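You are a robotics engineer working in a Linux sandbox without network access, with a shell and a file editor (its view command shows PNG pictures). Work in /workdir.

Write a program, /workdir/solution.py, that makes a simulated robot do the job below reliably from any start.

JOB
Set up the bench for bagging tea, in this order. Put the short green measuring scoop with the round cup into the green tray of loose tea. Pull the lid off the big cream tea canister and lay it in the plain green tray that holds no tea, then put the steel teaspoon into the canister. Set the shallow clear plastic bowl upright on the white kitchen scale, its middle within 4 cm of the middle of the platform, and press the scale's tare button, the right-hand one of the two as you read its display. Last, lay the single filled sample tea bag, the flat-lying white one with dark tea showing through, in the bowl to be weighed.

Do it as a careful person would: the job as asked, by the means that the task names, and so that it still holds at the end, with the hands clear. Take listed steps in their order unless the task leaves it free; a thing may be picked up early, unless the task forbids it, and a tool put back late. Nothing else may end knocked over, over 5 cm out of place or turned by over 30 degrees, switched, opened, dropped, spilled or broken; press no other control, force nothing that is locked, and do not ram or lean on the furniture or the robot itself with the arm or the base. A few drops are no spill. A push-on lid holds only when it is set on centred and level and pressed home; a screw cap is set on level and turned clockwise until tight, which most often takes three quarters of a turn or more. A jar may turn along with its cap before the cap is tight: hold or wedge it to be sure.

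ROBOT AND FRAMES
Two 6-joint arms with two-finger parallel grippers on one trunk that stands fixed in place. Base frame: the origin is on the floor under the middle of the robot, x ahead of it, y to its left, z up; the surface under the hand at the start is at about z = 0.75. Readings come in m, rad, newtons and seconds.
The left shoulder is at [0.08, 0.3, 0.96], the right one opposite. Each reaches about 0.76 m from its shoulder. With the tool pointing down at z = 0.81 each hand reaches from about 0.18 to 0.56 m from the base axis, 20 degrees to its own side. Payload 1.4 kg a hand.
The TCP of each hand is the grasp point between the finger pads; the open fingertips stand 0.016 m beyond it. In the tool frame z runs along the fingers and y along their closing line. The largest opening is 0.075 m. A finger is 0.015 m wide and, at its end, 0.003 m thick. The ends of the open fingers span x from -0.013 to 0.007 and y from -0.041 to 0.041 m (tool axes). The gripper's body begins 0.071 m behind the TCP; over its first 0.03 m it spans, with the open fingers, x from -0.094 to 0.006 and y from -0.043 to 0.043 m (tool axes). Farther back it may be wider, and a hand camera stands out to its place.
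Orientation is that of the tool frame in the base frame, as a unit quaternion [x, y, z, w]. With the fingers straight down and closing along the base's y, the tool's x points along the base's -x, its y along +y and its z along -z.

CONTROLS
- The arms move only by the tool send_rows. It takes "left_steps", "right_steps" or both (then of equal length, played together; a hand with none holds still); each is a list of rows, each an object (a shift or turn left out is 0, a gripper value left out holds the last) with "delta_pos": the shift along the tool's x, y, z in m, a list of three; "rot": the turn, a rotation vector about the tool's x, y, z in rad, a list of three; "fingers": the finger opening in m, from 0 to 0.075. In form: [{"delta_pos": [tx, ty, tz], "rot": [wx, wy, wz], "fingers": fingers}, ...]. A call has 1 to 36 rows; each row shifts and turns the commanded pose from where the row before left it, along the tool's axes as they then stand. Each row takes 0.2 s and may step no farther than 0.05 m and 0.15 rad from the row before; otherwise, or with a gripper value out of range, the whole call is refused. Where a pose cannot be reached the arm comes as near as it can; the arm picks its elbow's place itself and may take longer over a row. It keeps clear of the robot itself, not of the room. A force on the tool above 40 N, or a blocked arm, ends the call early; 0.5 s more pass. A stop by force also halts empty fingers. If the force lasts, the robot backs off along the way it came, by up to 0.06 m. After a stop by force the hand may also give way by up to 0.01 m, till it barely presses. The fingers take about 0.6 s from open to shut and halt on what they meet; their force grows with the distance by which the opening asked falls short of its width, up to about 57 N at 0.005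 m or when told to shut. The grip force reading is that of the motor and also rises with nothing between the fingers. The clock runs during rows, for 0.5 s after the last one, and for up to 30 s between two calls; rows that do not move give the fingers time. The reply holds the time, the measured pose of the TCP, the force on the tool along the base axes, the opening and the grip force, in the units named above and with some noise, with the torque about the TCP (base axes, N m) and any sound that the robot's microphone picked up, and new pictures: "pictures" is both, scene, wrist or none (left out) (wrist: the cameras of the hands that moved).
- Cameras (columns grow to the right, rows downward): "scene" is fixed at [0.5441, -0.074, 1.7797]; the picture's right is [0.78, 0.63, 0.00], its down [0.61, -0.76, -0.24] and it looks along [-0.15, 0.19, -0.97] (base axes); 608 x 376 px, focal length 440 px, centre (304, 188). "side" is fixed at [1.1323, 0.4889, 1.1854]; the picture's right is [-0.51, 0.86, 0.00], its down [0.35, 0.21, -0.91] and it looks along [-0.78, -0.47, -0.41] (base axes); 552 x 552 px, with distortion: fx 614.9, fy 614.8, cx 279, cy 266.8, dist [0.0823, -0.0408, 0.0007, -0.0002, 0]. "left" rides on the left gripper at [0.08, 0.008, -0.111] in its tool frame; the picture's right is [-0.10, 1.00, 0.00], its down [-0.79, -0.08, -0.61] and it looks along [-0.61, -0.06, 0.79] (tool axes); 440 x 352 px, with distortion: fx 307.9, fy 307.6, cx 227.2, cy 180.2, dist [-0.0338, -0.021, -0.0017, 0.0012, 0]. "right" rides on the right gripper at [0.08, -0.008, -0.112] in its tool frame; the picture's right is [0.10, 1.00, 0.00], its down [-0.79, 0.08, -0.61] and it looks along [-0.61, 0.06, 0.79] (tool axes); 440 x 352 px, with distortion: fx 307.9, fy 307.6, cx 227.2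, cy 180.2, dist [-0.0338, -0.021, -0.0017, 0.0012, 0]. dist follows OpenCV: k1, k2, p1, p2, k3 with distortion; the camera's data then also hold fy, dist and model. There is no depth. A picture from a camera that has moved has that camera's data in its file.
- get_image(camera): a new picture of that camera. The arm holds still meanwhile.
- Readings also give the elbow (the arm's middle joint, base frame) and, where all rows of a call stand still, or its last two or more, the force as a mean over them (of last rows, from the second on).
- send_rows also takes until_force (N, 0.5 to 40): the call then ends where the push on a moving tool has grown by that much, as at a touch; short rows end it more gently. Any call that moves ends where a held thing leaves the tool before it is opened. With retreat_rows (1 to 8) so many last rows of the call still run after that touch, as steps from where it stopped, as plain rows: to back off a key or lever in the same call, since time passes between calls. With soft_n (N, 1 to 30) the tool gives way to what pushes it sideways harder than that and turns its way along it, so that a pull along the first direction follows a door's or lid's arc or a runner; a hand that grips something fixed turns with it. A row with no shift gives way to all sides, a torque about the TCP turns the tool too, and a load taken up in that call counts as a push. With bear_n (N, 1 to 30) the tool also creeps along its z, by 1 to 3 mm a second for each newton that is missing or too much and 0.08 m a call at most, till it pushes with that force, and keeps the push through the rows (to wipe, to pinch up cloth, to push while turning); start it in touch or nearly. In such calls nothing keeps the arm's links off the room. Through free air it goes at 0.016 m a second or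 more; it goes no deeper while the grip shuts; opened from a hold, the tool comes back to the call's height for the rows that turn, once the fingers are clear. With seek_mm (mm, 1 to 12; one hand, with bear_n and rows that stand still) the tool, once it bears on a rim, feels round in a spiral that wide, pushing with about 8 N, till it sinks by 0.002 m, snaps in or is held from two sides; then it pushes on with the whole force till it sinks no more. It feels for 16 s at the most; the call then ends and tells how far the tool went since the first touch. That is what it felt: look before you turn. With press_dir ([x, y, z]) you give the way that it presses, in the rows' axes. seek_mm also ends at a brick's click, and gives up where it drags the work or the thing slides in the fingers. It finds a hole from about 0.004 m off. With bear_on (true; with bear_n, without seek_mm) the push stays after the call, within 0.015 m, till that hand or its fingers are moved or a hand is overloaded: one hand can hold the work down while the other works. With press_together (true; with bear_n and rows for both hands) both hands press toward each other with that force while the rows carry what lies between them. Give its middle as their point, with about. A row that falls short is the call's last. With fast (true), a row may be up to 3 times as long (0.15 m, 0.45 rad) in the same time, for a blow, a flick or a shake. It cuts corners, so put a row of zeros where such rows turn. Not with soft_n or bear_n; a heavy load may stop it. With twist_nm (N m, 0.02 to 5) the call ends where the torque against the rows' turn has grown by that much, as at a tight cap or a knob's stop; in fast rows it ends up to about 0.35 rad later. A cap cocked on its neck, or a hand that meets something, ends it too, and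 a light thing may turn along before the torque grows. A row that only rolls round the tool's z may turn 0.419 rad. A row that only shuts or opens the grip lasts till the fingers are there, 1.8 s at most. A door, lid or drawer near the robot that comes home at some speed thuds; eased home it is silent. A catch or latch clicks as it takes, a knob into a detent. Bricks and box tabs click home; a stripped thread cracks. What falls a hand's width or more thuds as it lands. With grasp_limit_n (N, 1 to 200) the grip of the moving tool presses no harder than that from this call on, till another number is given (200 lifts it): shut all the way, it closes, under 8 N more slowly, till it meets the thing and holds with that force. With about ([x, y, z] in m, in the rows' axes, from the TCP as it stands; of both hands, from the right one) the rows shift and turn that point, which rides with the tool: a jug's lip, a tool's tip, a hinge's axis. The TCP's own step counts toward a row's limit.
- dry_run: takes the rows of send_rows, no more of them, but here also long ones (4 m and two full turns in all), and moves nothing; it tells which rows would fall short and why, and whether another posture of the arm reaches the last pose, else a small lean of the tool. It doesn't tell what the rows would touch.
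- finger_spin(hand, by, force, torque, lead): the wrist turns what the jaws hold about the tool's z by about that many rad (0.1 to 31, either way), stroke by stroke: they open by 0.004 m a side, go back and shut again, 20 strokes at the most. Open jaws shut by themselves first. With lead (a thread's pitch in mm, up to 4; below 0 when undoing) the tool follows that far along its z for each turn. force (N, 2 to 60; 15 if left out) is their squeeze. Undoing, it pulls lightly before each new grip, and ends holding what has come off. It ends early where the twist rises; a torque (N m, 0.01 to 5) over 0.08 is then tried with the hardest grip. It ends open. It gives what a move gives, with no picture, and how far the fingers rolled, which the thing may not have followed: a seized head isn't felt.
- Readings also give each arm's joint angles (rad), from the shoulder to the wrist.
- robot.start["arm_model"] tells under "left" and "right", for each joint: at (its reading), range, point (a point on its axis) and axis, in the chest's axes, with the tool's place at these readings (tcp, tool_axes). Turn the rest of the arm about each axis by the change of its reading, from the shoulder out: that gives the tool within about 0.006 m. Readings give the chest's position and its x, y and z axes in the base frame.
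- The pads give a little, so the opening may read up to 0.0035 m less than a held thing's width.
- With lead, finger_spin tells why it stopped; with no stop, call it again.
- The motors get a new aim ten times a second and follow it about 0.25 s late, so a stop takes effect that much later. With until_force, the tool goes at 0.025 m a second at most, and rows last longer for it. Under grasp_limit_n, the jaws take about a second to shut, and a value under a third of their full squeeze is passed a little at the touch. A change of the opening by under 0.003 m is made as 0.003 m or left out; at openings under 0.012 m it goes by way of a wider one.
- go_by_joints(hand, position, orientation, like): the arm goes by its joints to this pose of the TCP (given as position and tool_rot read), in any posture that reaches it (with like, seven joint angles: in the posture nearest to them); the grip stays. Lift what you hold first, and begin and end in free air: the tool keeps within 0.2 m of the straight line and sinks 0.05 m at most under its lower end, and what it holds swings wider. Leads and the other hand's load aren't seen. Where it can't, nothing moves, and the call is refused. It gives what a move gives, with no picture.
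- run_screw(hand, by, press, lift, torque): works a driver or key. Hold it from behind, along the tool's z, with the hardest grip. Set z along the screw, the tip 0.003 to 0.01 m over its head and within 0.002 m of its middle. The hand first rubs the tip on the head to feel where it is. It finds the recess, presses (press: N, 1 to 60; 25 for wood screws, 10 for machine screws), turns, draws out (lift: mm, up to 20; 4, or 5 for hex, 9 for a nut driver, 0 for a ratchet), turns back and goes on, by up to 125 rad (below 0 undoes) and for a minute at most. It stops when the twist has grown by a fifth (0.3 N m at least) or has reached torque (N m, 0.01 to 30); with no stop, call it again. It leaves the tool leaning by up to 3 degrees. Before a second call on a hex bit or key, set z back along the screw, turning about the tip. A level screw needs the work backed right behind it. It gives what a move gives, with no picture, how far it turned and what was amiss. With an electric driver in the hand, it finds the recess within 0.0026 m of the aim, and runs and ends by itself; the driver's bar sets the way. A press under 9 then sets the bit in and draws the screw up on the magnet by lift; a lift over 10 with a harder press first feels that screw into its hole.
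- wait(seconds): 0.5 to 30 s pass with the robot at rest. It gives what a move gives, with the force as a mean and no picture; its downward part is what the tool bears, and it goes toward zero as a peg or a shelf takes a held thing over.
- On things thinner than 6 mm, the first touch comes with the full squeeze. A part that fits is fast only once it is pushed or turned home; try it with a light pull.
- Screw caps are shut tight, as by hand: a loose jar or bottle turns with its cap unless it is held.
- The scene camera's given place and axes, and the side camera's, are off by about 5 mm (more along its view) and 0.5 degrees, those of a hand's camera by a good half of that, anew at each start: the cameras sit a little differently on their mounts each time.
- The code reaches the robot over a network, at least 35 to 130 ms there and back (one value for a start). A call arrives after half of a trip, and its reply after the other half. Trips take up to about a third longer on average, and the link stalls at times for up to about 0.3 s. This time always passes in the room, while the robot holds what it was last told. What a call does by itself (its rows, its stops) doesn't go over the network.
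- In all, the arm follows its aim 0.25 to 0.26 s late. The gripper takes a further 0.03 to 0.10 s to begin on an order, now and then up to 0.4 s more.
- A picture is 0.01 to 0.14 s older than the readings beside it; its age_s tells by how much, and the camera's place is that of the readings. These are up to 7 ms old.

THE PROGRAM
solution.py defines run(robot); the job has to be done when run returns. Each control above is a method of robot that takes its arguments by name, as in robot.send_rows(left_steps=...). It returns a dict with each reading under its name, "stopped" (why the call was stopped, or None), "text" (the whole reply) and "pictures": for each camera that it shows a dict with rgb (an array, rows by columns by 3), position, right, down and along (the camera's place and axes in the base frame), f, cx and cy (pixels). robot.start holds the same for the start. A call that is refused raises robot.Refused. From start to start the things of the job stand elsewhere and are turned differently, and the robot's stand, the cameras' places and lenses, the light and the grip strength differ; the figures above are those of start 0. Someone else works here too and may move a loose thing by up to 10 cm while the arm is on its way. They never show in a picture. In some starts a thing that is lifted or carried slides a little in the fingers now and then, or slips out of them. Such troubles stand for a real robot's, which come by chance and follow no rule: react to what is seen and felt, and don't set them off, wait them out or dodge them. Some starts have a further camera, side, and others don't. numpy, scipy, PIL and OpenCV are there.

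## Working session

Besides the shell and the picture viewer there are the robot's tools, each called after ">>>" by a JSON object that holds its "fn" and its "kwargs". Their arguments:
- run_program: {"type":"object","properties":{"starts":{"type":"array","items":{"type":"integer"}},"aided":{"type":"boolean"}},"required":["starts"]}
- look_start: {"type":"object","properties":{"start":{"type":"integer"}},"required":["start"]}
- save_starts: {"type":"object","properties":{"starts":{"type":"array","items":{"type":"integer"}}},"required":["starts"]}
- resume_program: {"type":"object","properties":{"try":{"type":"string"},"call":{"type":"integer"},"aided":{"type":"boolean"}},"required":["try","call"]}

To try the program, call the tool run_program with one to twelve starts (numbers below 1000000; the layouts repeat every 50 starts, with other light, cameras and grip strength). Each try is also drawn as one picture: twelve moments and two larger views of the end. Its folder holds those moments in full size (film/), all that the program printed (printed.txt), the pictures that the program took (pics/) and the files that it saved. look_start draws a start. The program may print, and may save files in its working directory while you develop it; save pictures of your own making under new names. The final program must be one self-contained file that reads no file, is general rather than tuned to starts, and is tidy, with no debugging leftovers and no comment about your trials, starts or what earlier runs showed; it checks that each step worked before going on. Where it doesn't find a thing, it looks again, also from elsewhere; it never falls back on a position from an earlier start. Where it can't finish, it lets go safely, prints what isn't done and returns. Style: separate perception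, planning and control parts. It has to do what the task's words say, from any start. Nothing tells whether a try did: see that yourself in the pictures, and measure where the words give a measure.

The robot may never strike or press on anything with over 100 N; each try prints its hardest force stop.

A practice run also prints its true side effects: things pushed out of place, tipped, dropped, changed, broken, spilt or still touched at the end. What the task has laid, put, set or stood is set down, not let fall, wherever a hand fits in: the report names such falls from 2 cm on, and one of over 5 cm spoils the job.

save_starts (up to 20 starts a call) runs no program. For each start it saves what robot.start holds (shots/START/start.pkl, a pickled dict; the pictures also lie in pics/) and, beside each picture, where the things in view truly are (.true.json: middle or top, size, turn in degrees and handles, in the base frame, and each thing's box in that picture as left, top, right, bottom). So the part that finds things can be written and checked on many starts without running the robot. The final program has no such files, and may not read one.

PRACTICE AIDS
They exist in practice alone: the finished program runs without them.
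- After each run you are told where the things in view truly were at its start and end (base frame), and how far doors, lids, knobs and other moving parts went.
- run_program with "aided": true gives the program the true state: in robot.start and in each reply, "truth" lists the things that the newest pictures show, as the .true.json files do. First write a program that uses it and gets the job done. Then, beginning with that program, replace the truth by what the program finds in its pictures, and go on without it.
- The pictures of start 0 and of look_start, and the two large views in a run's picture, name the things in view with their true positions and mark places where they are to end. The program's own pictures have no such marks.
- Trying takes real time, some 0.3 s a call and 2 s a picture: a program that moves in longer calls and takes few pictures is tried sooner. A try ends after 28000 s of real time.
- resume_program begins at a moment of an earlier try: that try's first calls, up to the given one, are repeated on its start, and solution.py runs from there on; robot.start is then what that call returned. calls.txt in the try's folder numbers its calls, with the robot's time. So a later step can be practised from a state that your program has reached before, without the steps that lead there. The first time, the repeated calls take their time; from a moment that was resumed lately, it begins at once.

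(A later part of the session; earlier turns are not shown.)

```bash
cd /workdir && cat src/30_kin.py src/35_plan.py
```

```text
# =====================================================================================
# Planning
# =====================================================================================

class Kinematics:
    """Closed-form kinematics of one arm: a turning shoulder, three pitch joints and a wrist.

    The hand is truly turned from its reading by wrist_error, given in the axes before the last joint.
    """

    MOVING = [0, 1, 3, 4, 5, 6]

    def __init__(self, model, chest):
        at, points, axes = (np.array(model[key]) for key in ('at', 'point', 'axis'))
        self.limits = np.array(model['range'])[self.MOVING]
        self.base = points[0] + chest
        self.sense = np.sign(axes[0][2])
        plane = np.array([np.cross(axes[1], UP), UP])
        upper, fore = plane @ (points[3] - points[1]), plane @ (points[4] - points[3])
        wrist = points[6] + axes[6] * ((points[5] - points[6]) @ axes[6])
        self.shoulder = plane @ (points[1] - points[0])
        self.links = np.linalg.norm([upper, fore, plane @ (wrist - points[4])], axis=1)
        self.zeros = np.array([np.arctan2(*upper) - at[1], np.arctan2(*fore) - at[1] - at[3], 0.0])
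        self.wrist = np.array(model['tool_axes']) @ (wrist - model['tcp'])
        self.wrist_error = np.zeros(3)
        self.shunned = []     # poses in which something went wrong

    def heading(self, point):
        return bearing(point - self.base)

    def chain(self, joints):
        """Elbow, wrist pitch joint and wrist centre, and the axes of the last pitch link."""
        heading = self.sense * joints[..., 0]
        out = direction(heading)
        angles = np.cumsum(joints[..., 1:4], -1) + self.zeros
        points = [self.base + out * self.shoulder[0] + UP * self.shoulder[1]]
        for i, length in enumerate(self.links):
            angle = angles[..., i, None]
            points.append(points[-1] + length * (out * np.sin(angle) + UP * np.cos(angle)))
        return *points[1:], turn('z', heading) @ turn('y', angles[..., 2])

    def forward(self, joints):
        *_, centre, link = self.chain(joints)
        axes = link @ turn('x', self.sense * (joints[..., 4] - np.pi / 2)) @ turn('z', self.sense * joints[..., 5])
        return centre - apply(axes, self.wrist), axes

    def inverse(self, place, axes):
        """Joint angles, and how much room (about in rad; below 0: out of reach) they leave."""
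        centre = place + apply(axes, self.wrist) - self.base
        heading = bearing(centre)
        local = turn('z', -heading) @ axes
        x, z = local[..., 0], local[..., 2]
        pitch = np.arctan2(z[..., 0], z[..., 2]) % (2 * np.pi)
        x_unrolled = turn('y', pitch)[..., 0]
        roll = np.arctan2((x * np.cross(z, x_unrolled)).sum(-1), (x * x_unrolled).sum(-1))
        upper, fore, last = self.links
        out = np.hypot(centre[..., 0], centre[..., 1]) - self.shoulder[0] - last * np.sin(pitch)
        up = centre[..., 2] - self.shoulder[1] - last * np.cos(pitch)
        span, line = np.hypot(out, up), np.arctan2(out, up)
        first = line - np.arccos(np.clip((upper ** 2 + span ** 2 - fore ** 2) / (2 * upper * span), -1, 1))
        second = line + np.arccos(np.clip((fore ** 2 + span ** 2 - upper ** 2) / (2 * fore * span), -1, 1))
        first, second = first - self.zeros[0], second - self.zeros[1]
        joints = np.stack([self.sense * heading, first, second - first, pitch - second,
                           np.pi / 2 - self.sense * np.arcsin(np.clip(z[..., 1], -1, 1)), self.sense * roll], -1)
        room = np.minimum(joints - self.limits[:, 0], self.limits[:, 1] - joints).min(-1)
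        return joints, np.minimum(room, 10 * (upper + fore - span))

    def roll(self, place, axes):
        return turn('z', self.sense * self.inverse(place, axes)[0][..., 5])

    def misreading(self, place, axes):
        roll = self.roll(place, axes)
        return transposed(roll) @ rotation(self.wrist_error) @ roll

    def as_true(self, place, read_axes):
        return read_axes @ self.misreading(place, read_axes)

    def as_read(self, place, true_axes):
        return true_axes @ transposed(self.misreading(place, true_axes))

    def room(self, place, true_axes):
        return self.inverse(place, self.as_read(place, true_axes))[1]


# ----- Keeping clear -----------------------------------------------------------------

CAMERA = np.array([0.080, 0.0, -0.111])
CAMERA_SLANT = np.radians(37.6)


def hand_balls(opening):
    """Balls (x, y, z and radius in the tool frame) round the hand; the last two are its fingertips."""
    balls = [(0.086, 0.0, -0.118, 0.022), (0.05, 0.0, -0.122, 0.008), (0.02, 0.0, -0.125, 0.008),
             (-0.044, 0.0, -0.115, 0.032), (-0.044, 0.0, -0.165, 0.032)]
    balls += [(x, y, -0.083, 0.012) for x in (-0.084, -0.044, -0.004) for y in (-0.033, 0.0, 0.033)]
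    finger = [(0.004, -0.02, 0.004), (0.002, -0.04, 0.007), (0.0, -0.06, 0.011), (-0.025, -0.014, 0.003),
              (-0.036, -0.033, 0.005), (-0.047, -0.05, 0.007), (-0.07, -0.064, 0.008), (-0.086, -0.066, 0.009),
              (0.0, 0.008, 0.003)]
    balls += [(x, side * (opening / 2 + radius), z, radius) for x, z, radius in finger for side in (-1, 1)]
    return np.array(balls)


def box_outline_distance(local, half):
    beyond = np.abs(local[..., :2]) - half
    return np.linalg.norm(np.maximum(beyond, 0), axis=-1) + np.minimum(beyond.max(-1), 0)


def solid_distance(outside, above):
    """Distance to an upright solid, from how far a point lies outside its side and above its top."""
    return np.hypot(np.maximum(outside, 0), np.maximum(above, 0)) + np.minimum(np.maximum(outside, above), 0)


def body_distance(kinematics, points):
    """Distance from points to the robot's trunk, which rises in two steps, and to the arm's own shoulder."""
    x, z, radial = points[..., 0], points[..., 2], np.linalg.norm((points - kinematics.base)[..., :2], axis=-1)
    return np.min([solid_distance(x - 0.172, z - 0.88), solid_distance(x - 0.11, z - 0.98), solid_distance(radial - 0.09, z - 1.04)], 0)


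def thing_distance(thing, points):
    """Distance from points to an upright solid or wall that stands in for the thing."""
    local = thing.local(points)
    radial = np.hypot(local[..., 0], local[..., 1])
    if thing.kind in ('tea tray', 'plain tray'):
        outside, height = np.abs(box_outline_distance(local, TRAY_HALF) + 0.008) - 0.008, TRAY_HEIGHT
    elif thing.kind == 'basket':
        outside, height = box_outline_distance(local, BASKET_HALF), BASKET_HEIGHT
    elif thing.kind == 'clutter':
        outside, height = box_outline_distance(local, CLUTTER_HALF), CLUTTER_HEIGHT
    elif thing.kind in ('scale', 'scale front'):
        outside, height = np.hypot((local[..., 0] + 0.023) * 0.78, local[..., 1]) - 0.068, PLATFORM_HEIGHT
    elif thing.kind == 'open canister':
        outside, height = np.abs(radial - CAN_RADIUS + 0.002) - 0.002, CAN_HEIGHT
    elif thing.kind == 'bowl':
        outside, height = np.abs(radial - BOWL_RADIUS + 0.006) - 0.006, BOWL_HEIGHT
    elif thing.kind == 'canister':
        outside, height = radial - LID_RADIUS, np.where(radial < 0.035, 0.133, 0.11)
    else:
        radius, height = {'lid': (0.05, 0.04), 'scoop': (SCOOP_RADIUS, SCOOP_HEIGHT), 'bag': (0.04, 0.016),
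                          'spoon': (0.01, 0.01)}[thing.kind]
        outside = radial - radius
    return solid_distance(outside, local[..., 2] - height)


def clearance(kinematics, place, axes, opening, obstacles, load=None):
    """The least gap that the hand, wrist, forearm and any load (tool-frame points) leave to what is round them."""
    elbow, pitch_joint, centre, link = kinematics.chain(kinematics.inverse(place, axes)[0])
    balls = hand_balls(opening)
    if load is not None:
        balls = np.r_[np.c_[load, np.zeros(len(load))], balls]
    arm = np.stack([centre + 0.065 * link[..., 0], pitch_joint, 0.7 * pitch_joint + 0.3 * elbow], -2)
    points = np.concatenate([arm, place[..., None, :] + balls[:, :3] @ transposed(axes)], -2)
    above_table = points[..., 2] - TABLE_Z
    above_table[..., -2:] = np.inf
    gaps = np.min([above_table, body_distance(kinematics, points)] + [thing_distance(thing, points) for thing in obstacles], 0)
    return (gaps - np.r_[0.04, 0.045, 0.035, balls[:, 3]]).min(-1)


def merit(kinematics, places, axes, opening, obstacles, rise):
    """0 for poses with ample room and clearance, less for tight ones, minus infinity for unusable ones."""
    room = np.minimum(kinematics.room(places, axes), kinematics.room(places + rise * UP, axes))
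    usable = room > 0.08
    gap = np.zeros(len(room))
    gap[usable] = clearance(kinematics, places[usable], axes[usable], opening, obstacles)
    value = -2 * np.maximum(0.3 - room, 0) - 40 * np.maximum(0.014 - gap, 0)
    for place, shunned_axes in kinematics.shunned:
        unlike = np.linalg.norm(places - place, axis=1) / 0.2 + np.linalg.norm(axes - shunned_axes, axis=(1, 2))
        value -= 0.3 * np.maximum(1 - unlike, 0)
    return np.where(usable & (gap > 0), value, -np.inf)


def ceiling(kinematics, place, axes):
    """The height to which the hand can rise straight from this pose as read."""
    places = place + np.arange(0, 0.3, 0.005)[:, None] * UP
    room = kinematics.inverse(places, axes)[1]
    return places[np.r_[room[1:] < min(room[0], 0.1), True].argmax(), 2]


def plan_route(kinematics, start, goal, opening, obstacles, lowest, load=None):
    """Poses as read: straight up from the start, then a swing of the joints to above the goal, no higher than needed.

    Where the hand can't rise far enough at either end, the shoulder lifts it in between.
    """
    ceilings = [ceiling(kinematics, *end) for end in (start, goal)]
    arch = np.minimum(1.5 * np.sin(np.linspace(0, np.pi, 40)), 1)
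    best, best_gap = None, -np.inf
    for level in lowest + np.arange(0, 0.26, 0.012):
        ends = [(np.r_[place[:2], np.clip(level, place[2], top)], axes) for (place, axes), top in zip((start, goal), ceilings)]
        joints = np.linspace(*(kinematics.inverse(*end)[0] for end in ends), 40)
        joints[:, 1] -= arch * 2 * max(level - min(ceilings), 0)
        places, axes = kinematics.forward(joints)
        places[[0, -1]], axes[[0, -1]] = zip(*ends)
        gap = clearance(kinematics, places, axes, opening, obstacles, load).min()
        if gap > best_gap + 0.001:
            best, best_gap = (places, axes), gap
        if gap > 0.022:
            break
    routed(best, best_gap)
    return best


# ----- Where to look from ------------------------------------------------------------

def share_in_view(places, axes, points):
    """For poses of the hand: the share of the points that its camera sees past the fingers."""
    local = ((points - places[:, None]) @ axes - CAMERA) @ turn('y', -CAMERA_SLANT)
    across, up = (local[..., i] / np.maximum(local[..., 2], 1e-3) for i in (1, 0))
    return ((np.abs(across) < 0.58) & (up < 0.48) & ((up > 0.16) | ((np.abs(across) < 0.2) & (up > -0.2)))).mean(1)


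def plan_look(kinematics, points, obstacles, like=None):
    """A pose well above the bench from which the camera sees the points, turned like the given axes if it can be."""
    middle = points.mean(0)
    swing, pitch, roll = grid(np.radians([-25, 0, 25]), np.radians(np.arange(-20, 41, 10)), np.radians(np.arange(-135, 136, 45)))
    turns = tool_axes(kinematics.heading(middle) + swing, pitch, roll)
    if like is not None:
        turns = np.r_[turns, like[None]]
    chosen, slant, distance = grid(np.arange(len(turns)), np.radians([18, 24, 30, 36]), np.arange(0.2, 0.46, 0.04))
    axes, rays = turns[chosen], turn('y', -slant)[..., 2]
    places = middle - apply(axes, CAMERA + distance[:, None] * rays)
    liking = 3 * share_in_view(places, axes, points) - 1.5 * distance - 1.5 * np.maximum(apply(axes, rays)[:, 2] + 0.8, 0)
    liking -= 0.4 * np.linalg.norm(rotation_vector(axes @ (TOOL_DOWN if like is None else like).T), axis=1) ** 1.5 / 2
    liking[(places[:, 2] < SAFE_LEVEL) | (np.abs(places[:, 1]) > 0.42)] = -np.inf
    liking += merit(kinematics, places, axes, OPEN, obstacles, 0.0)
    best = liking.argmax()
    return liking[best], places[best], axes[best]


# ----- How to take and where to put each thing ---------------------------------------

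@dataclass
class Grasps:
    """Ways to take a thing: where the fingers meet it, the tool's axes, and how well each is liked."""
    contacts: np.ndarray
    axes: np.ndarray
    liking: np.ndarray
    seated: np.ndarray = None     # axes that would take it untilted, where the grip tilts it


@dataclass
class Rests:
    """Ways to put a thing down: the spot under its anchor, its axes, and how well each is liked."""
    spots: np.ndarray
    axes: np.ndarray
    liking: np.ndarray


@dataclass
class Handling:
    grasps: callable
    pad: np.ndarray        # the point between the fingers that meets the thing, in the tool frame
    body: np.ndarray       # points round the thing, in its frame
    opening: float         # on the way in and out
    widths: tuple          # the opening reads between these while the thing is held
    hover: float           # how far above the grasp the last look is taken
    entry: float           # from how far above it is lowered into its place
    shut: float = 0.0
    squeeze: float = 200
    flat: bool = False     # it is taken with the fingertips on the table
    sink: float = 0.01     # how far below the planned height it is lowered at most
    snug: float = 0.0      # how far it is slid toward its lower side before it is let go
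    anchor: tuple = (0.0, 0.0, 0.0)


@dataclass
class Hold:
    """A pose in which a hand takes a thing, in the thing's frame, and the thing's pose in that hand."""
    local_place: np.ndarray
    local_axes: np.ndarray
    thing_place: np.ndarray
    thing_axes: np.ndarray

    def pose(self, thing):
        return thing.point(self.local_place), turn('z', thing.yaw) @ self.local_axes

    def in_hand(self, points):
        return self.thing_place + points @ self.thing_axes.T


def rim_pinches(thing, heading, radius, height, wall_slope):
    """One finger inside a cup and one outside, on the side toward the shoulder."""
    swing, pitch, roll, lean = grid(np.radians(np.arange(-60, 61, 15)), np.radians(np.arange(18, 51, 4)),
                                    np.radians([-90, 90]), np.radians([-22, -12, -2]))
    liking = -0.25 * np.abs(swing) - np.abs(pitch - wall_slope) - 0.5 * np.abs(lean + np.radians(12))
    return Grasps(thing.place + height * UP - radius * direction(heading + swing),
                  tool_axes(heading + swing, pitch, roll, lean), liking, tool_axes(heading + swing, wall_slope, roll, lean))


def scoop_grasps(scoop, heading):
    grasps = rim_pinches(scoop, heading, 0.0215, 0.013, np.radians(18))
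    from_handle = np.abs(bearing(scoop.local(grasps.contacts)))
    grasps.liking -= 3 * np.maximum(np.radians(62) - from_handle, 0)
    return grasps


def bowl_grasps(bowl, heading):
    return rim_pinches(bowl, heading, 0.072, 0.021, np.radians(22))


def knob_grasps(lid, heading):
    swing, pitch, roll = grid(np.radians([-20, 0, 20]), np.radians(np.arange(0, 41, 5)), np.radians([-90, -45, 0, 45, 90]))
    liking = -0.25 * np.abs(swing) - 0.3 * np.abs(pitch - np.radians(15)) - 0.2 * np.abs(roll)
    return Grasps(np.tile(lid.place + KNOB_HEIGHT * UP, (len(roll), 1)), tool_axes(heading + swing, pitch, roll), liking)


def across_grasps(thing, alongs, pitches, tilts):
    """The fingers close across a flat thing's length, their tips on the table, at the first of the alongs if they can."""
    along, reverse, pitch, tilt = grid(alongs, [0, np.pi], np.radians(pitches), np.radians(tilts))
    axes = turn('z', thing.yaw + reverse) @ turn('x', tilt) @ tool_axes(0.0, pitch)
    liking = -0.4 * np.abs(pitch - np.radians(5)) - 13 * tilt ** 2 - 10 * np.abs(along - alongs[0])
    return Grasps(thing.point(along[:, None] * [1, 0, 0]), axes, liking)


def spoon_grasps(spoon, heading):
    return across_grasps(spoon, [-0.036, -0.046], np.arange(-40, 41, 5), [-16, -8, 0, 8, 16])


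def bag_grasps(bag, heading):
    return across_grasps(bag, [-0.020], np.arange(-20, 41, 5), [0])


HANDLING = {
    'scoop': Handling(scoop_grasps, np.array([0, 0, 0.014]),
                      np.r_[ring(0.018, 0.0, 8), ring(SCOOP_RADIUS, SCOOP_HEIGHT, 8), [[SCOOP_HANDLE, 0, SCOOP_HEIGHT]]],
                      opening=0.024, widths=(0.0012, 0.012), hover=0.05, entry=0.06, squeeze=15),
    'lid': Handling(knob_grasps, np.array([-0.002, 0, 0.009]), ring(LID_RADIUS, 0.0, 24),
                    opening=0.046, widths=(0.012, 0.027), hover=0.04, entry=0.07, snug=0.012),
    'spoon': Handling(spoon_grasps, np.array([0.001, 0, 0.016]), path([(-0.07, 0, 0.003), (0.072, 0, 0.005)], 0.01),
                      opening=0.026, widths=(0.0007, 0.014), hover=0.045, entry=0.11, squeeze=30, flat=True,
                      sink=0.014, anchor=(0.07, 0, 0.005)),
    'bowl': Handling(bowl_grasps, np.array([0, 0, 0.014]), np.r_[ring(0.047, 0.0, 12), ring(BOWL_RADIUS, BOWL_HEIGHT, 16)],
                     opening=0.030, widths=(0.0012, 0.014), hover=0.05, entry=0.04, squeeze=20),
    'bag': Handling(bag_grasps, np.array([0.003, 0, 0.016]), frame(BAG_HALF - 0.008, 0.0, 0.02),
                    opening=OPEN, widths=(0.03, 0.06), hover=0.03, entry=0.05, shut=0.038, flat=True, sink=-0.004),
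}


def upright_rests(spots, spot_liking, most_tilt):
    """Any turn about z on any of the spots, tilted no more than this."""
    tilts = np.r_[[[0, 0, 0]], *(ring(tilt, count=8) for tilt in np.radians([most_tilt / 2, most_tilt]))]
    spot, yaw, tilt = grid(np.arange(len(spots)), np.radians(np.arange(0, 360, 12)), np.arange(len(tilts)))
    liking = spot_liking[spot] - 1.5 * np.linalg.norm(tilts[tilt], axis=1)
    return Rests(spots[spot], rotation(tilts[tilt]) @ turn('z', yaw), liking)


TEA_SPOTS = np.array([(x, 0, TEA_DEPTH) for x in (-0.075, -0.06, -0.04, 0.04, 0.06, 0.075)])


def scoop_rests(tea_tray, bare):
    """On the tea, where it is bare."""
    return upright_rests(tea_tray.point(TEA_SPOTS), 2 * (bare - bare.max()), 16)


def lid_rests(tray):
    """The lid is wider than the tray's floor, so it is laid with one edge on the floor and one against the wall."""
    along, side, nod, yaw = grid([-0.045, -0.02, 0.0, 0.02, 0.045], [-1, 1], np.radians([-8, -4, 0, 4, 8]),
                                 np.radians(np.arange(0, 360, 12)))
    axes = turn('z', tray.yaw) @ turn('y', nod) @ turn('x', side * np.radians(30)) @ turn('z', yaw)
    spots = tray.point(np.c_[along, side * 0.010, np.full(len(side), TRAY_FLOOR)])
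    return Rests(spots, axes, -1.5 * np.abs(nod) - 2 * np.abs(along))


def spoon_rests(canister):
    """Its head in the tea, as deep as the hand gets it, and its handle slanting up to just inside the rim."""
    height, slant, toward, spin = grid([0.01, 0.02], np.radians([20, 28, 36]), *[np.radians(np.arange(0, 360, 15))] * 2)
    axes = turn('z', toward) @ turn('y', np.pi / 2 - slant) @ turn('x', spin)
    past_middle = np.maximum((CAN_HEIGHT + 0.01 - height) * np.tan(slant) - 0.044, 0.0)
    return Rests(canister.place + height[:, None] * UP + past_middle[:, None] * direction(toward), axes,
                 -0.5 * np.abs(slant - np.radians(28)) - 20 * (height - 0.01))


def bowl_rests(scale, neighbours):
    """Near the platform's middle, where it leaves the buttons free and touches none of the neighbours."""
    offsets = np.c_[(*grid([0.004, 0.01], np.arange(-0.016, 0.017, 0.004), [PLATFORM_HEIGHT]),)]
    spots = scale.point(offsets)
    rims = spots[:, None] + ring(BOWL_RADIUS, BOWL_HEIGHT - 0.012)
    gaps = np.min([np.full(len(spots), 0.015)] + [thing_distance(thing, rims).min(1) for thing in neighbours], 0)
    best = np.argmax(gaps - 0.3 * np.linalg.norm(offsets[:, :2] - [0.01, 0], axis=1))
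    return upright_rests(spots[[best]], np.zeros(1), 10)


def bag_rests(bowl):
    return upright_rests(bowl.point([[0, 0, 0.005]]), np.zeros(1), 12)


def plan_release(kinematics, handling, hold, rests, obstacles):
    """The best pose of the hand for putting down what it holds, with its merit."""
    axes = rests.axes @ hold.thing_axes.T
    origins = rests.spots - apply(rests.axes, handling.anchor)
    origins[:, 2] = rests.spots[:, 2] - (rests.axes[:, 2] @ handling.body.T).min(1)
    places = origins - apply(axes, hold.thing_place)
    value = rests.liking - 0.03 * np.linalg.norm(rotation_vector(axes @ TOOL_DOWN), axis=1)
    value += merit(kinematics, places, axes, handling.opening, obstacles, 0.09)
    best = value.argmax()
    return value[best], places[best], axes[best]


def plan_hold(kinematics, thing, rests, obstacles):
    """The best way for this arm to take the thing so that it can also put it down, with its merit."""
    handling = HANDLING[thing.kind]
    grasps = handling.grasps(thing, kinematics.heading(thing.place))
    places = grasps.contacts - grasps.axes @ handling.pad
    values = grasps.liking + merit(kinematics, places, grasps.axes, handling.opening, obstacles, 0.08)
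    seated = grasps.axes if grasps.seated is None else grasps.seated
    best, best_value = None, -np.inf
    for i in np.argsort(-values)[:40]:
        if values[i] <= best_value:
            break
        hold = Hold(thing.local(places[i]), turn('z', -thing.yaw) @ grasps.axes[i],
                    handling.pad + (thing.place - grasps.contacts[i]) @ seated[i], seated[i].T @ turn('z', thing.yaw))
        value = values[i] + plan_release(kinematics, handling, hold, rests, obstacles)[0]
        if value > best_value:
            best, best_value = hold, value
    return best_value, best


PRESSING_TIP = np.array([0.003, 0.0, 0.0155])


def plan_press(kinematics, scale, obstacles):
    """The pose, in the scale's frame, in which the shut fingers touch the tare button, with its merit."""
    button = scale.point(TARE_BUTTON)
    swing, pitch, roll = grid(np.radians(np.arange(-30, 31, 15)), np.radians(np.arange(0, 41, 5)), np.radians(np.arange(-90, 91, 15)))
    axes = tool_axes(kinematics.heading(button) + swing, pitch, roll)
    places = button - axes @ PRESSING_TIP
    values = merit(kinematics, places, axes, 0.0, obstacles, 0.08) - 0.3 * pitch - 0.2 * np.abs(swing) - 0.1 * np.abs(roll)
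    values -= 1.5 * np.maximum((axes @ turn('y', -CAMERA_SLANT))[:, 2, 2] + 0.6, 0)     # the camera looks down steeply enough
    values -= 0.3 * level_distance(button, kinematics.base)
    best = values.argmax()
    return values[best], Hold(scale.local(places[best]), turn('z', -scale.yaw) @ axes[best], None, None)
```

```bash
cd /workdir && cat src/40_control.py src/45_bench.py
```

```text
# =====================================================================================
# Control
# =====================================================================================

class Interrupted(Exception):
    """A step went otherwise than planned and has to be begun afresh."""


class Arm:
    """Moves one arm. It keeps the pose last commanded, since the soft joints trail it.

    Axes given to its moves are the true ones; the aim and the routes are kept as read.
    """

    MAX_ROWS = 36
    MAX_LEAD = 0.022      # how far the command may run ahead of the hand while it settles
    STILL = {'delta_pos': [0.0, 0.0, 0.0]}

    def __init__(self, robot, side):
        self.robot, self.side = robot, side
        self.kinematics = Kinematics(robot.start['arm_model'][side], np.array(robot.start['chest position']))
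        self.camera = HandCamera(self.kinematics)
        self.load = None      # points round what the hand holds, in the tool frame
        self.sounds = []
        self.read(robot.start)
        self.aim_place, self.aim_axes = self.place, self.read_axes

    @property
    def axes(self):
        return self.kinematics.as_true(self.place, self.read_axes)

    def read(self, reply):
        self.reply = reply
        self.place = np.array(reply[f'{self.side}_position'])
        self.read_axes = Rotation.from_quat(reply[f'{self.side}_tool_rot']).as_matrix()
        self.opening = reply[f'{self.side}_opening']
        self.sounds += re.findall(r'heard: (.*)', reply.get('text', ''))
        self.force = np.array(reply.get(f'{self.side}_mean force', reply[f'{self.side}_contact_force']))

    def send(self, rows, **options):
        for first in range(0, len(rows), self.MAX_ROWS):
            try:
                self.read(self.robot.send_rows(**{f'{self.side}_steps': rows[first:first + self.MAX_ROWS]}, **options))
                trouble = self.reply['stopped'] or ('out of reach' in self.reply['text'] and 'it fell short')
            except self.robot.Refused as refusal:
                trouble = refusal
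            if trouble:
                self.aim_place, self.aim_axes = self.place, self.read_axes
                raise Interrupted(f'the {self.side} arm was stopped: {trouble}')

    def shun(self):
        """Later plans keep away from the pose that the hand is in."""
        self.kinematics.shunned.append((self.place, self.axes))

    def follow(self, places, read_axes, pace, opening=None):
        """Commands a move through these poses, by no more than the pace in a row."""
        places, turns = np.r_[self.aim_place[None], places], Rotation.from_matrix(np.r_[self.aim_axes[None], read_axes])
        efforts = np.maximum(np.linalg.norm(np.diff(places, axis=0), axis=1) / pace, (turns[:-1].inv() * turns[1:]).magnitude() / 0.12)
        marks = np.r_[0, np.cumsum(efforts + 1e-6)]
        at = np.linspace(0, marks[-1], int(marks[-1]) + 2)[1:]
        rows = []
        for place, axes in zip(np.transpose([np.interp(at, marks, column) for column in places.T]), Slerp(marks, turns)(at).as_matrix()):
            rows.append({'delta_pos': ((place - self.aim_place) @ self.aim_axes).tolist(),
                         'rot': rotation_vector(self.aim_axes.T @ axes).tolist()})
            self.aim_place, self.aim_axes = place, axes
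        if opening is not None:
            rows[0]['fingers'] = opening
        self.send(rows)

    def shift(self, vector, pace=0.02):
        self.follow([self.aim_place + vector], [self.aim_axes], pace)

    def reach(self, place, axes, tolerance=0.0015, tries=4, pace=0.02):
        """Moves straight until the hand itself, and not just the command, is at this pose."""
        read_axes = self.kinematics.as_read(place, axes)
        for _ in range(tries):
            miss, twist = place - self.place, rotation_vector(read_axes @ self.read_axes.T)
            if np.linalg.norm(miss) < tolerance and np.linalg.norm(twist) < 0.02:
                break
            lead, swing = self.aim_place - self.place, rotation_vector(self.aim_axes @ self.read_axes.T)
            self.follow([place + limited(lead, self.MAX_LEAD)], [rotation(limited(swing, 0.06)) @ read_axes], pace)

    def travel(self, place, axes, obstacles, lowest=SAFE_LEVEL, opening=None):
        """Rises, swings over the obstacles, setting the fingers meanwhile, and comes down to about this pose."""
        goal = (place, self.kinematics.as_read(place, axes))
        places, read_axes = plan_route(self.kinematics, (self.place, self.read_axes), goal,
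                                       max(self.opening, opening or 0.0), obstacles, lowest, self.load)
        pace = 0.045 if self.load is None else 0.028
        if places[0, 2] > self.place[2] + 0.002:
            self.reach(places[0], self.axes, 0.008, 2, pace)
        self.follow(places, read_axes, pace, opening)
        if places[-1, 2] > place[2] + 0.002:
            self.follow([place], [goal[1]], 0.025)

    def lower(self, place, axes, deeper=0.0, firmness=0.006, lasting=0.002):
        """Lines up above this place and descends on it."""
        self.reach(place + 0.03 * UP, axes, 0.002, 3)
        self.descend(place, deeper, firmness, lasting)

    def descend(self, place, deeper=0.0, firmness=0.006, lasting=0.002):
        """Comes down from free air above this place to that much below it, or until something bears the hand.

        It is borne when it stays behind its command by the firmness more than in free air; that is then eased to lasting.
        """
        self.shift(-0.016 * UP, 0.008)
        trail = self.place[2] - self.aim_place[2]
        while self.place[2] > place[2] - deeper + 0.001:
            press = self.place[2] - self.aim_place[2] - trail
            stepped(self, place, press)
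            if press > firmness:
                self.shift((press - lasting) * UP)
                break
            sideways = limited((place - self.place)[:2], 0.004) * 0.7 * (press < 0.003)
            self.shift(np.r_[sideways, -np.clip(self.place[2] - place[2] + deeper, 0.002, 0.004)])

    def rise(self, height):
        """Goes straight up by about this much, gently at first."""
        place, axes = self.place, self.axes
        height = min(height, ceiling(self.kinematics, place, self.read_axes) - place[2])
        self.follow([place + min(height, 0.02) * UP], [self.read_axes], 0.007)
        self.reach(place + height * UP, axes, 0.012, 2, 0.012)

    def grip(self, opening, force=200):
        """Sets the fingers. A soft thing that gives way between them can stop the call, which is then given again."""
        try:
            self.send([{'fingers': opening}], grasp_limit_n=force)
        except Interrupted:
            self.send([{'fingers': opening}], grasp_limit_n=force)

    def look(self):
        """A view from the hand's camera, without what the hand holds."""
        self.send([self.STILL], pictures='wrist')
        view = self.camera.view(self.reply['pictures'][self.side], self.place, self.read_axes, self.opening)
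        if self.load is not None:
            view.hide(self.place + self.load @ self.axes.T, 0.006)
        return view

    def hide_in(self, view):
        """Marks what the arm and its load cover in another camera's view."""
        elbow, pitch_joint, centre, _ = self.kinematics.chain(self.kinematics.inverse(self.place, self.read_axes)[0])
        for ends, radius in (((self.kinematics.base, elbow), 0.06), ((elbow, pitch_joint), 0.055), ((pitch_joint, centre), 0.07)):
            view.hide(np.array(ends), radius)
        view.hide(self.place + hand_balls(self.opening)[:, :3] @ self.axes.T, 0.025)
        if self.load is not None:
            view.hide(self.place + self.load @ self.axes.T, 0.015)


# =====================================================================================
# Keeping track of the bench
# =====================================================================================

PARKING = {'left': (np.array([0.22, 0.50, 1.0]), tool_axes(np.radians(50), np.radians(5))),
           'right': (np.array([0.26, -0.34, 1.0]), tool_axes(np.radians(-10), np.radians(5)))}
BENCH_MIDDLE, BENCH_SPAN = np.array([0.56, 0.0, TABLE_Z]), (0.28, 0.5)
LOOKOUTS = [np.array([x, y, TABLE_Z]) for x in (0.40, 0.60) for y in (-0.28, -0.09, 0.10, 0.29)]
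# The second of each pair shows best from above, so it is placed by its distance from the first.
NEIGHBOURS = {'tea tray': 'plain tray', 'scale': 'basket'}


class KnownThings(dict):
    """Things by their kind. Asking for one whose place isn't known interrupts the step that needs it."""

    def __missing__(self, kind):
        raise Interrupted(f'the place of the {kind} is not known')


class Bench:
    """Knows where the things are, from the scene camera and, more exactly, from the cameras on the hands."""

    def __init__(self, robot, arms):
        self.robot, self.arms = robot, arms
        self.things = KnownThings()
        self.overhead = {}            # where the scene camera last saw each thing
        self.overhead_views = {}      # and the view in which it did
        self.offset = np.zeros(3)     # from there to where the hands find it
        self.doubted = []             # what the scene camera saw and a hand's camera then didn't
        self.view = None              # the latest view from a hand

    def obstacles(self, *left_out):
        things = [thing for kind, thing in self.things.items() if kind not in left_out]
        if 'plain tray' in self.things:
            tray = self.things['plain tray']
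            beside = [tray.point([0, side * (TRAY_HALF[1] + 0.025 + CLUTTER_HALF[1]), 0]) for side in (-1, 1)]
            things.append(Thing('clutter', max(beside, key=lambda place: place[1]), tray.yaw))
        return things

    def change(self, kind, new_kind):
        """The same thing is from now on known by other looks."""
        for known in (self.things, self.overhead):
            if kind in known:
                known[new_kind] = replace(known.pop(kind), kind=new_kind)
        self.overhead_views[new_kind] = self.overhead_views.get(kind)

    def forget(self, kind):
        self.things.pop(kind, None)
        self.overhead.pop(kind, None)

    def park(self, *arms):
        """Takes these arms out of the way and out of the scene camera's view."""
        for arm in arms:
            place, axes = PARKING[arm.side]
            if np.linalg.norm(arm.place - place) > 0.04:
                arm.travel(place, axes, self.obstacles(), place[2])

    def find(self, view, guess, span, known, trusted=False):
        """Looks for a thing near the guess. The empty bags in the basket are never taken for the sample."""
        basket = known.get('basket') if guess.kind == 'bag' else None
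        if basket:
            view = view.without(basket.point(frame(BASKET_HALF - 0.005, BASKET_HEIGHT)))
        sighting = sight(view, guess, span, trusted)
        return None if sighting and basket and thing_distance(basket, sighting.thing.place) < 0 else sighting

    def supported(self, thing):
        """The thing on the level of what lies under its place."""
        scale = self.things.get('scale front')
        if thing.kind == 'bowl' and scale and level_distance(thing.place, scale.place) < PLATFORM_RADIUS + 0.01:
            return standing(thing.kind, thing.place, TABLE_Z + PLATFORM_HEIGHT)
        return standing(thing.kind, thing.place, TABLE_Z + TRAY_FLOOR * (thing.kind == 'scoop'))

    # ----- With the scene camera -----

    def scene_view(self):
        view = View(self.robot.get_image(camera='scene')['pictures']['scene'])
        for arm in self.arms:
            arm.hide_in(view)
        return view

    def looks_moved(self, kind, view, least_likeness=0.5):
        return kind in self.overhead and likeness(self.overhead_views[kind], view, self.overhead[kind]) < least_likeness

    def shows_as(self, kind, other_kind):
        """Whether a known thing has, from above, these other looks."""
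        self.park(*self.arms)
        return sight(self.scene_view(), replace(self.things[kind].shifted(-self.offset), kind=other_kind), 0.05) is not None

    def survey(self, *kinds):
        """Parks the arms and looks for these things from above: near where they were, else over the whole bench."""
        self.park(*self.arms)
        view = self.scene_view()
        for kind in kinds:
            if kind in self.overhead and not self.looks_moved(kind, view, 0.85):
                continue
            guesses = [(self.things[kind].shifted(-self.offset), 0.125)] if kind in self.things else []
            for guess, span in guesses + [(self.supported(Thing(kind, BENCH_MIDDLE)), BENCH_SPAN)]:
                sighting = self.find(view, guess, span, self.overhead)
                if sighting and self.supported(sighting.thing).level != guess.level:
                    sighting = self.find(view, self.supported(sighting.thing), 0.03, self.overhead)
                if sighting and not any(doubt.kind == kind and level_distance(doubt.place, sighting.thing.place) < 0.01
                                        for doubt in self.doubted):
                    self.note_overhead(sighting.thing, view)
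                    break
            else:
                self.overhead.pop(kind, None)

    def note_overhead(self, seen, view):
        """Moves a known thing as far as it has moved in the scene camera, unless a hand has seen that already."""
        known, before, thing = self.things.get(seen.kind), self.overhead.get(seen.kind), seen.shifted(self.offset)
        if known:
            options = [known]
            if before:
                options.append(replace(known.shifted((seen.place - before.place) * [1, 1, 0]), yaw=seen.yaw))
            nearest = min(options, key=lambda option: level_distance(option.place, thing.place))
            if level_distance(nearest.place, thing.place) < 0.035:
                thing = nearest
        self.things[seen.kind], self.overhead[seen.kind], self.overhead_views[seen.kind] = thing, seen, view

    # ----- With the cameras on the hands -----

    def note_sighting(self, arm, sighting):
        if not sighting:
            return None
        arm.camera.learn(sighting)
        self.view = self.view.twisted(sighting.twist)
        thing = self.things[sighting.thing.kind] = sighting.thing
        above, neighbour = self.overhead.get(thing.kind), self.overhead.get(NEIGHBOURS.get(thing.kind))
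        if thing.kind in NEIGHBOURS and above and level_distance(above.place, thing.place) < 0.04:
            self.offset = (thing.place - above.place) * [1, 1, 0]
            if neighbour:
                self.things[neighbour.kind] = neighbour.shifted(self.offset)
        return thing

    def confirm(self, arm, thing):
        """Measures a thing once more from where the hand is."""
        self.view = arm.look()
        return self.note_sighting(arm, confirm(self.view, thing))

    def look_at(self, arm, points, like=None):
        self.park(*(other for other in self.arms if other is not arm))
        value, place, axes = plan_look(arm.kinematics, points, self.obstacles(), like)
        if value == -np.inf:
            raise Interrupted(f'the {arm.side} hand finds no place to look from')
        arm.travel(place, axes, self.obstacles(), opening=OPEN if arm.load is None else None)
        self.view = arm.look()

    def inspect(self, arm, kind, like=None):
        """A known thing as the hand's camera measures it; if it isn't seen from two sides, it has to be found anew."""
        guess = self.things[kind]
        for _ in range(2):
            self.look_at(arm, guess.point(np.concatenate([outline.points for outline in LOOKS[kind].outlines])[::4]), like)
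            if kind in NEIGHBOURS.values() and kind in self.overhead:
                return guess
            thing = self.note_sighting(arm, self.find(self.view, guess, 0.12, self.things, trusted=True))
            if thing:
                return thing
            arm.shun()
        if kind in self.overhead:
            self.doubted.append(self.overhead[kind])
        self.forget(kind)
        raise Interrupted(f'the {kind} is not where it was')

    def nearest_arm(self, place):
        return min(self.arms, key=lambda arm: level_distance(arm.kinematics.base, place))

    def seek(self, kind):
        """Looks over the bench with the hands' cameras, place by place."""
        for spot in LOOKOUTS:
            arm = self.nearest_arm(spot)
            self.look_at(arm, spot + ring(0.13, count=16))
            if self.note_sighting(arm, self.find(self.view, self.supported(Thing(kind, spot)), 0.16, self.things)):
                return
        self.doubted.clear()
        raise Interrupted(f'the {kind} was not found')

    def locate(self, *kinds):
        """Makes sure that the places of these things are known, and brings those of the others up to date."""
        self.survey(*dict.fromkeys([*self.overhead, *kinds]))
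        for kind in kinds:
            if kind not in self.things:
                self.seek(kind)
```

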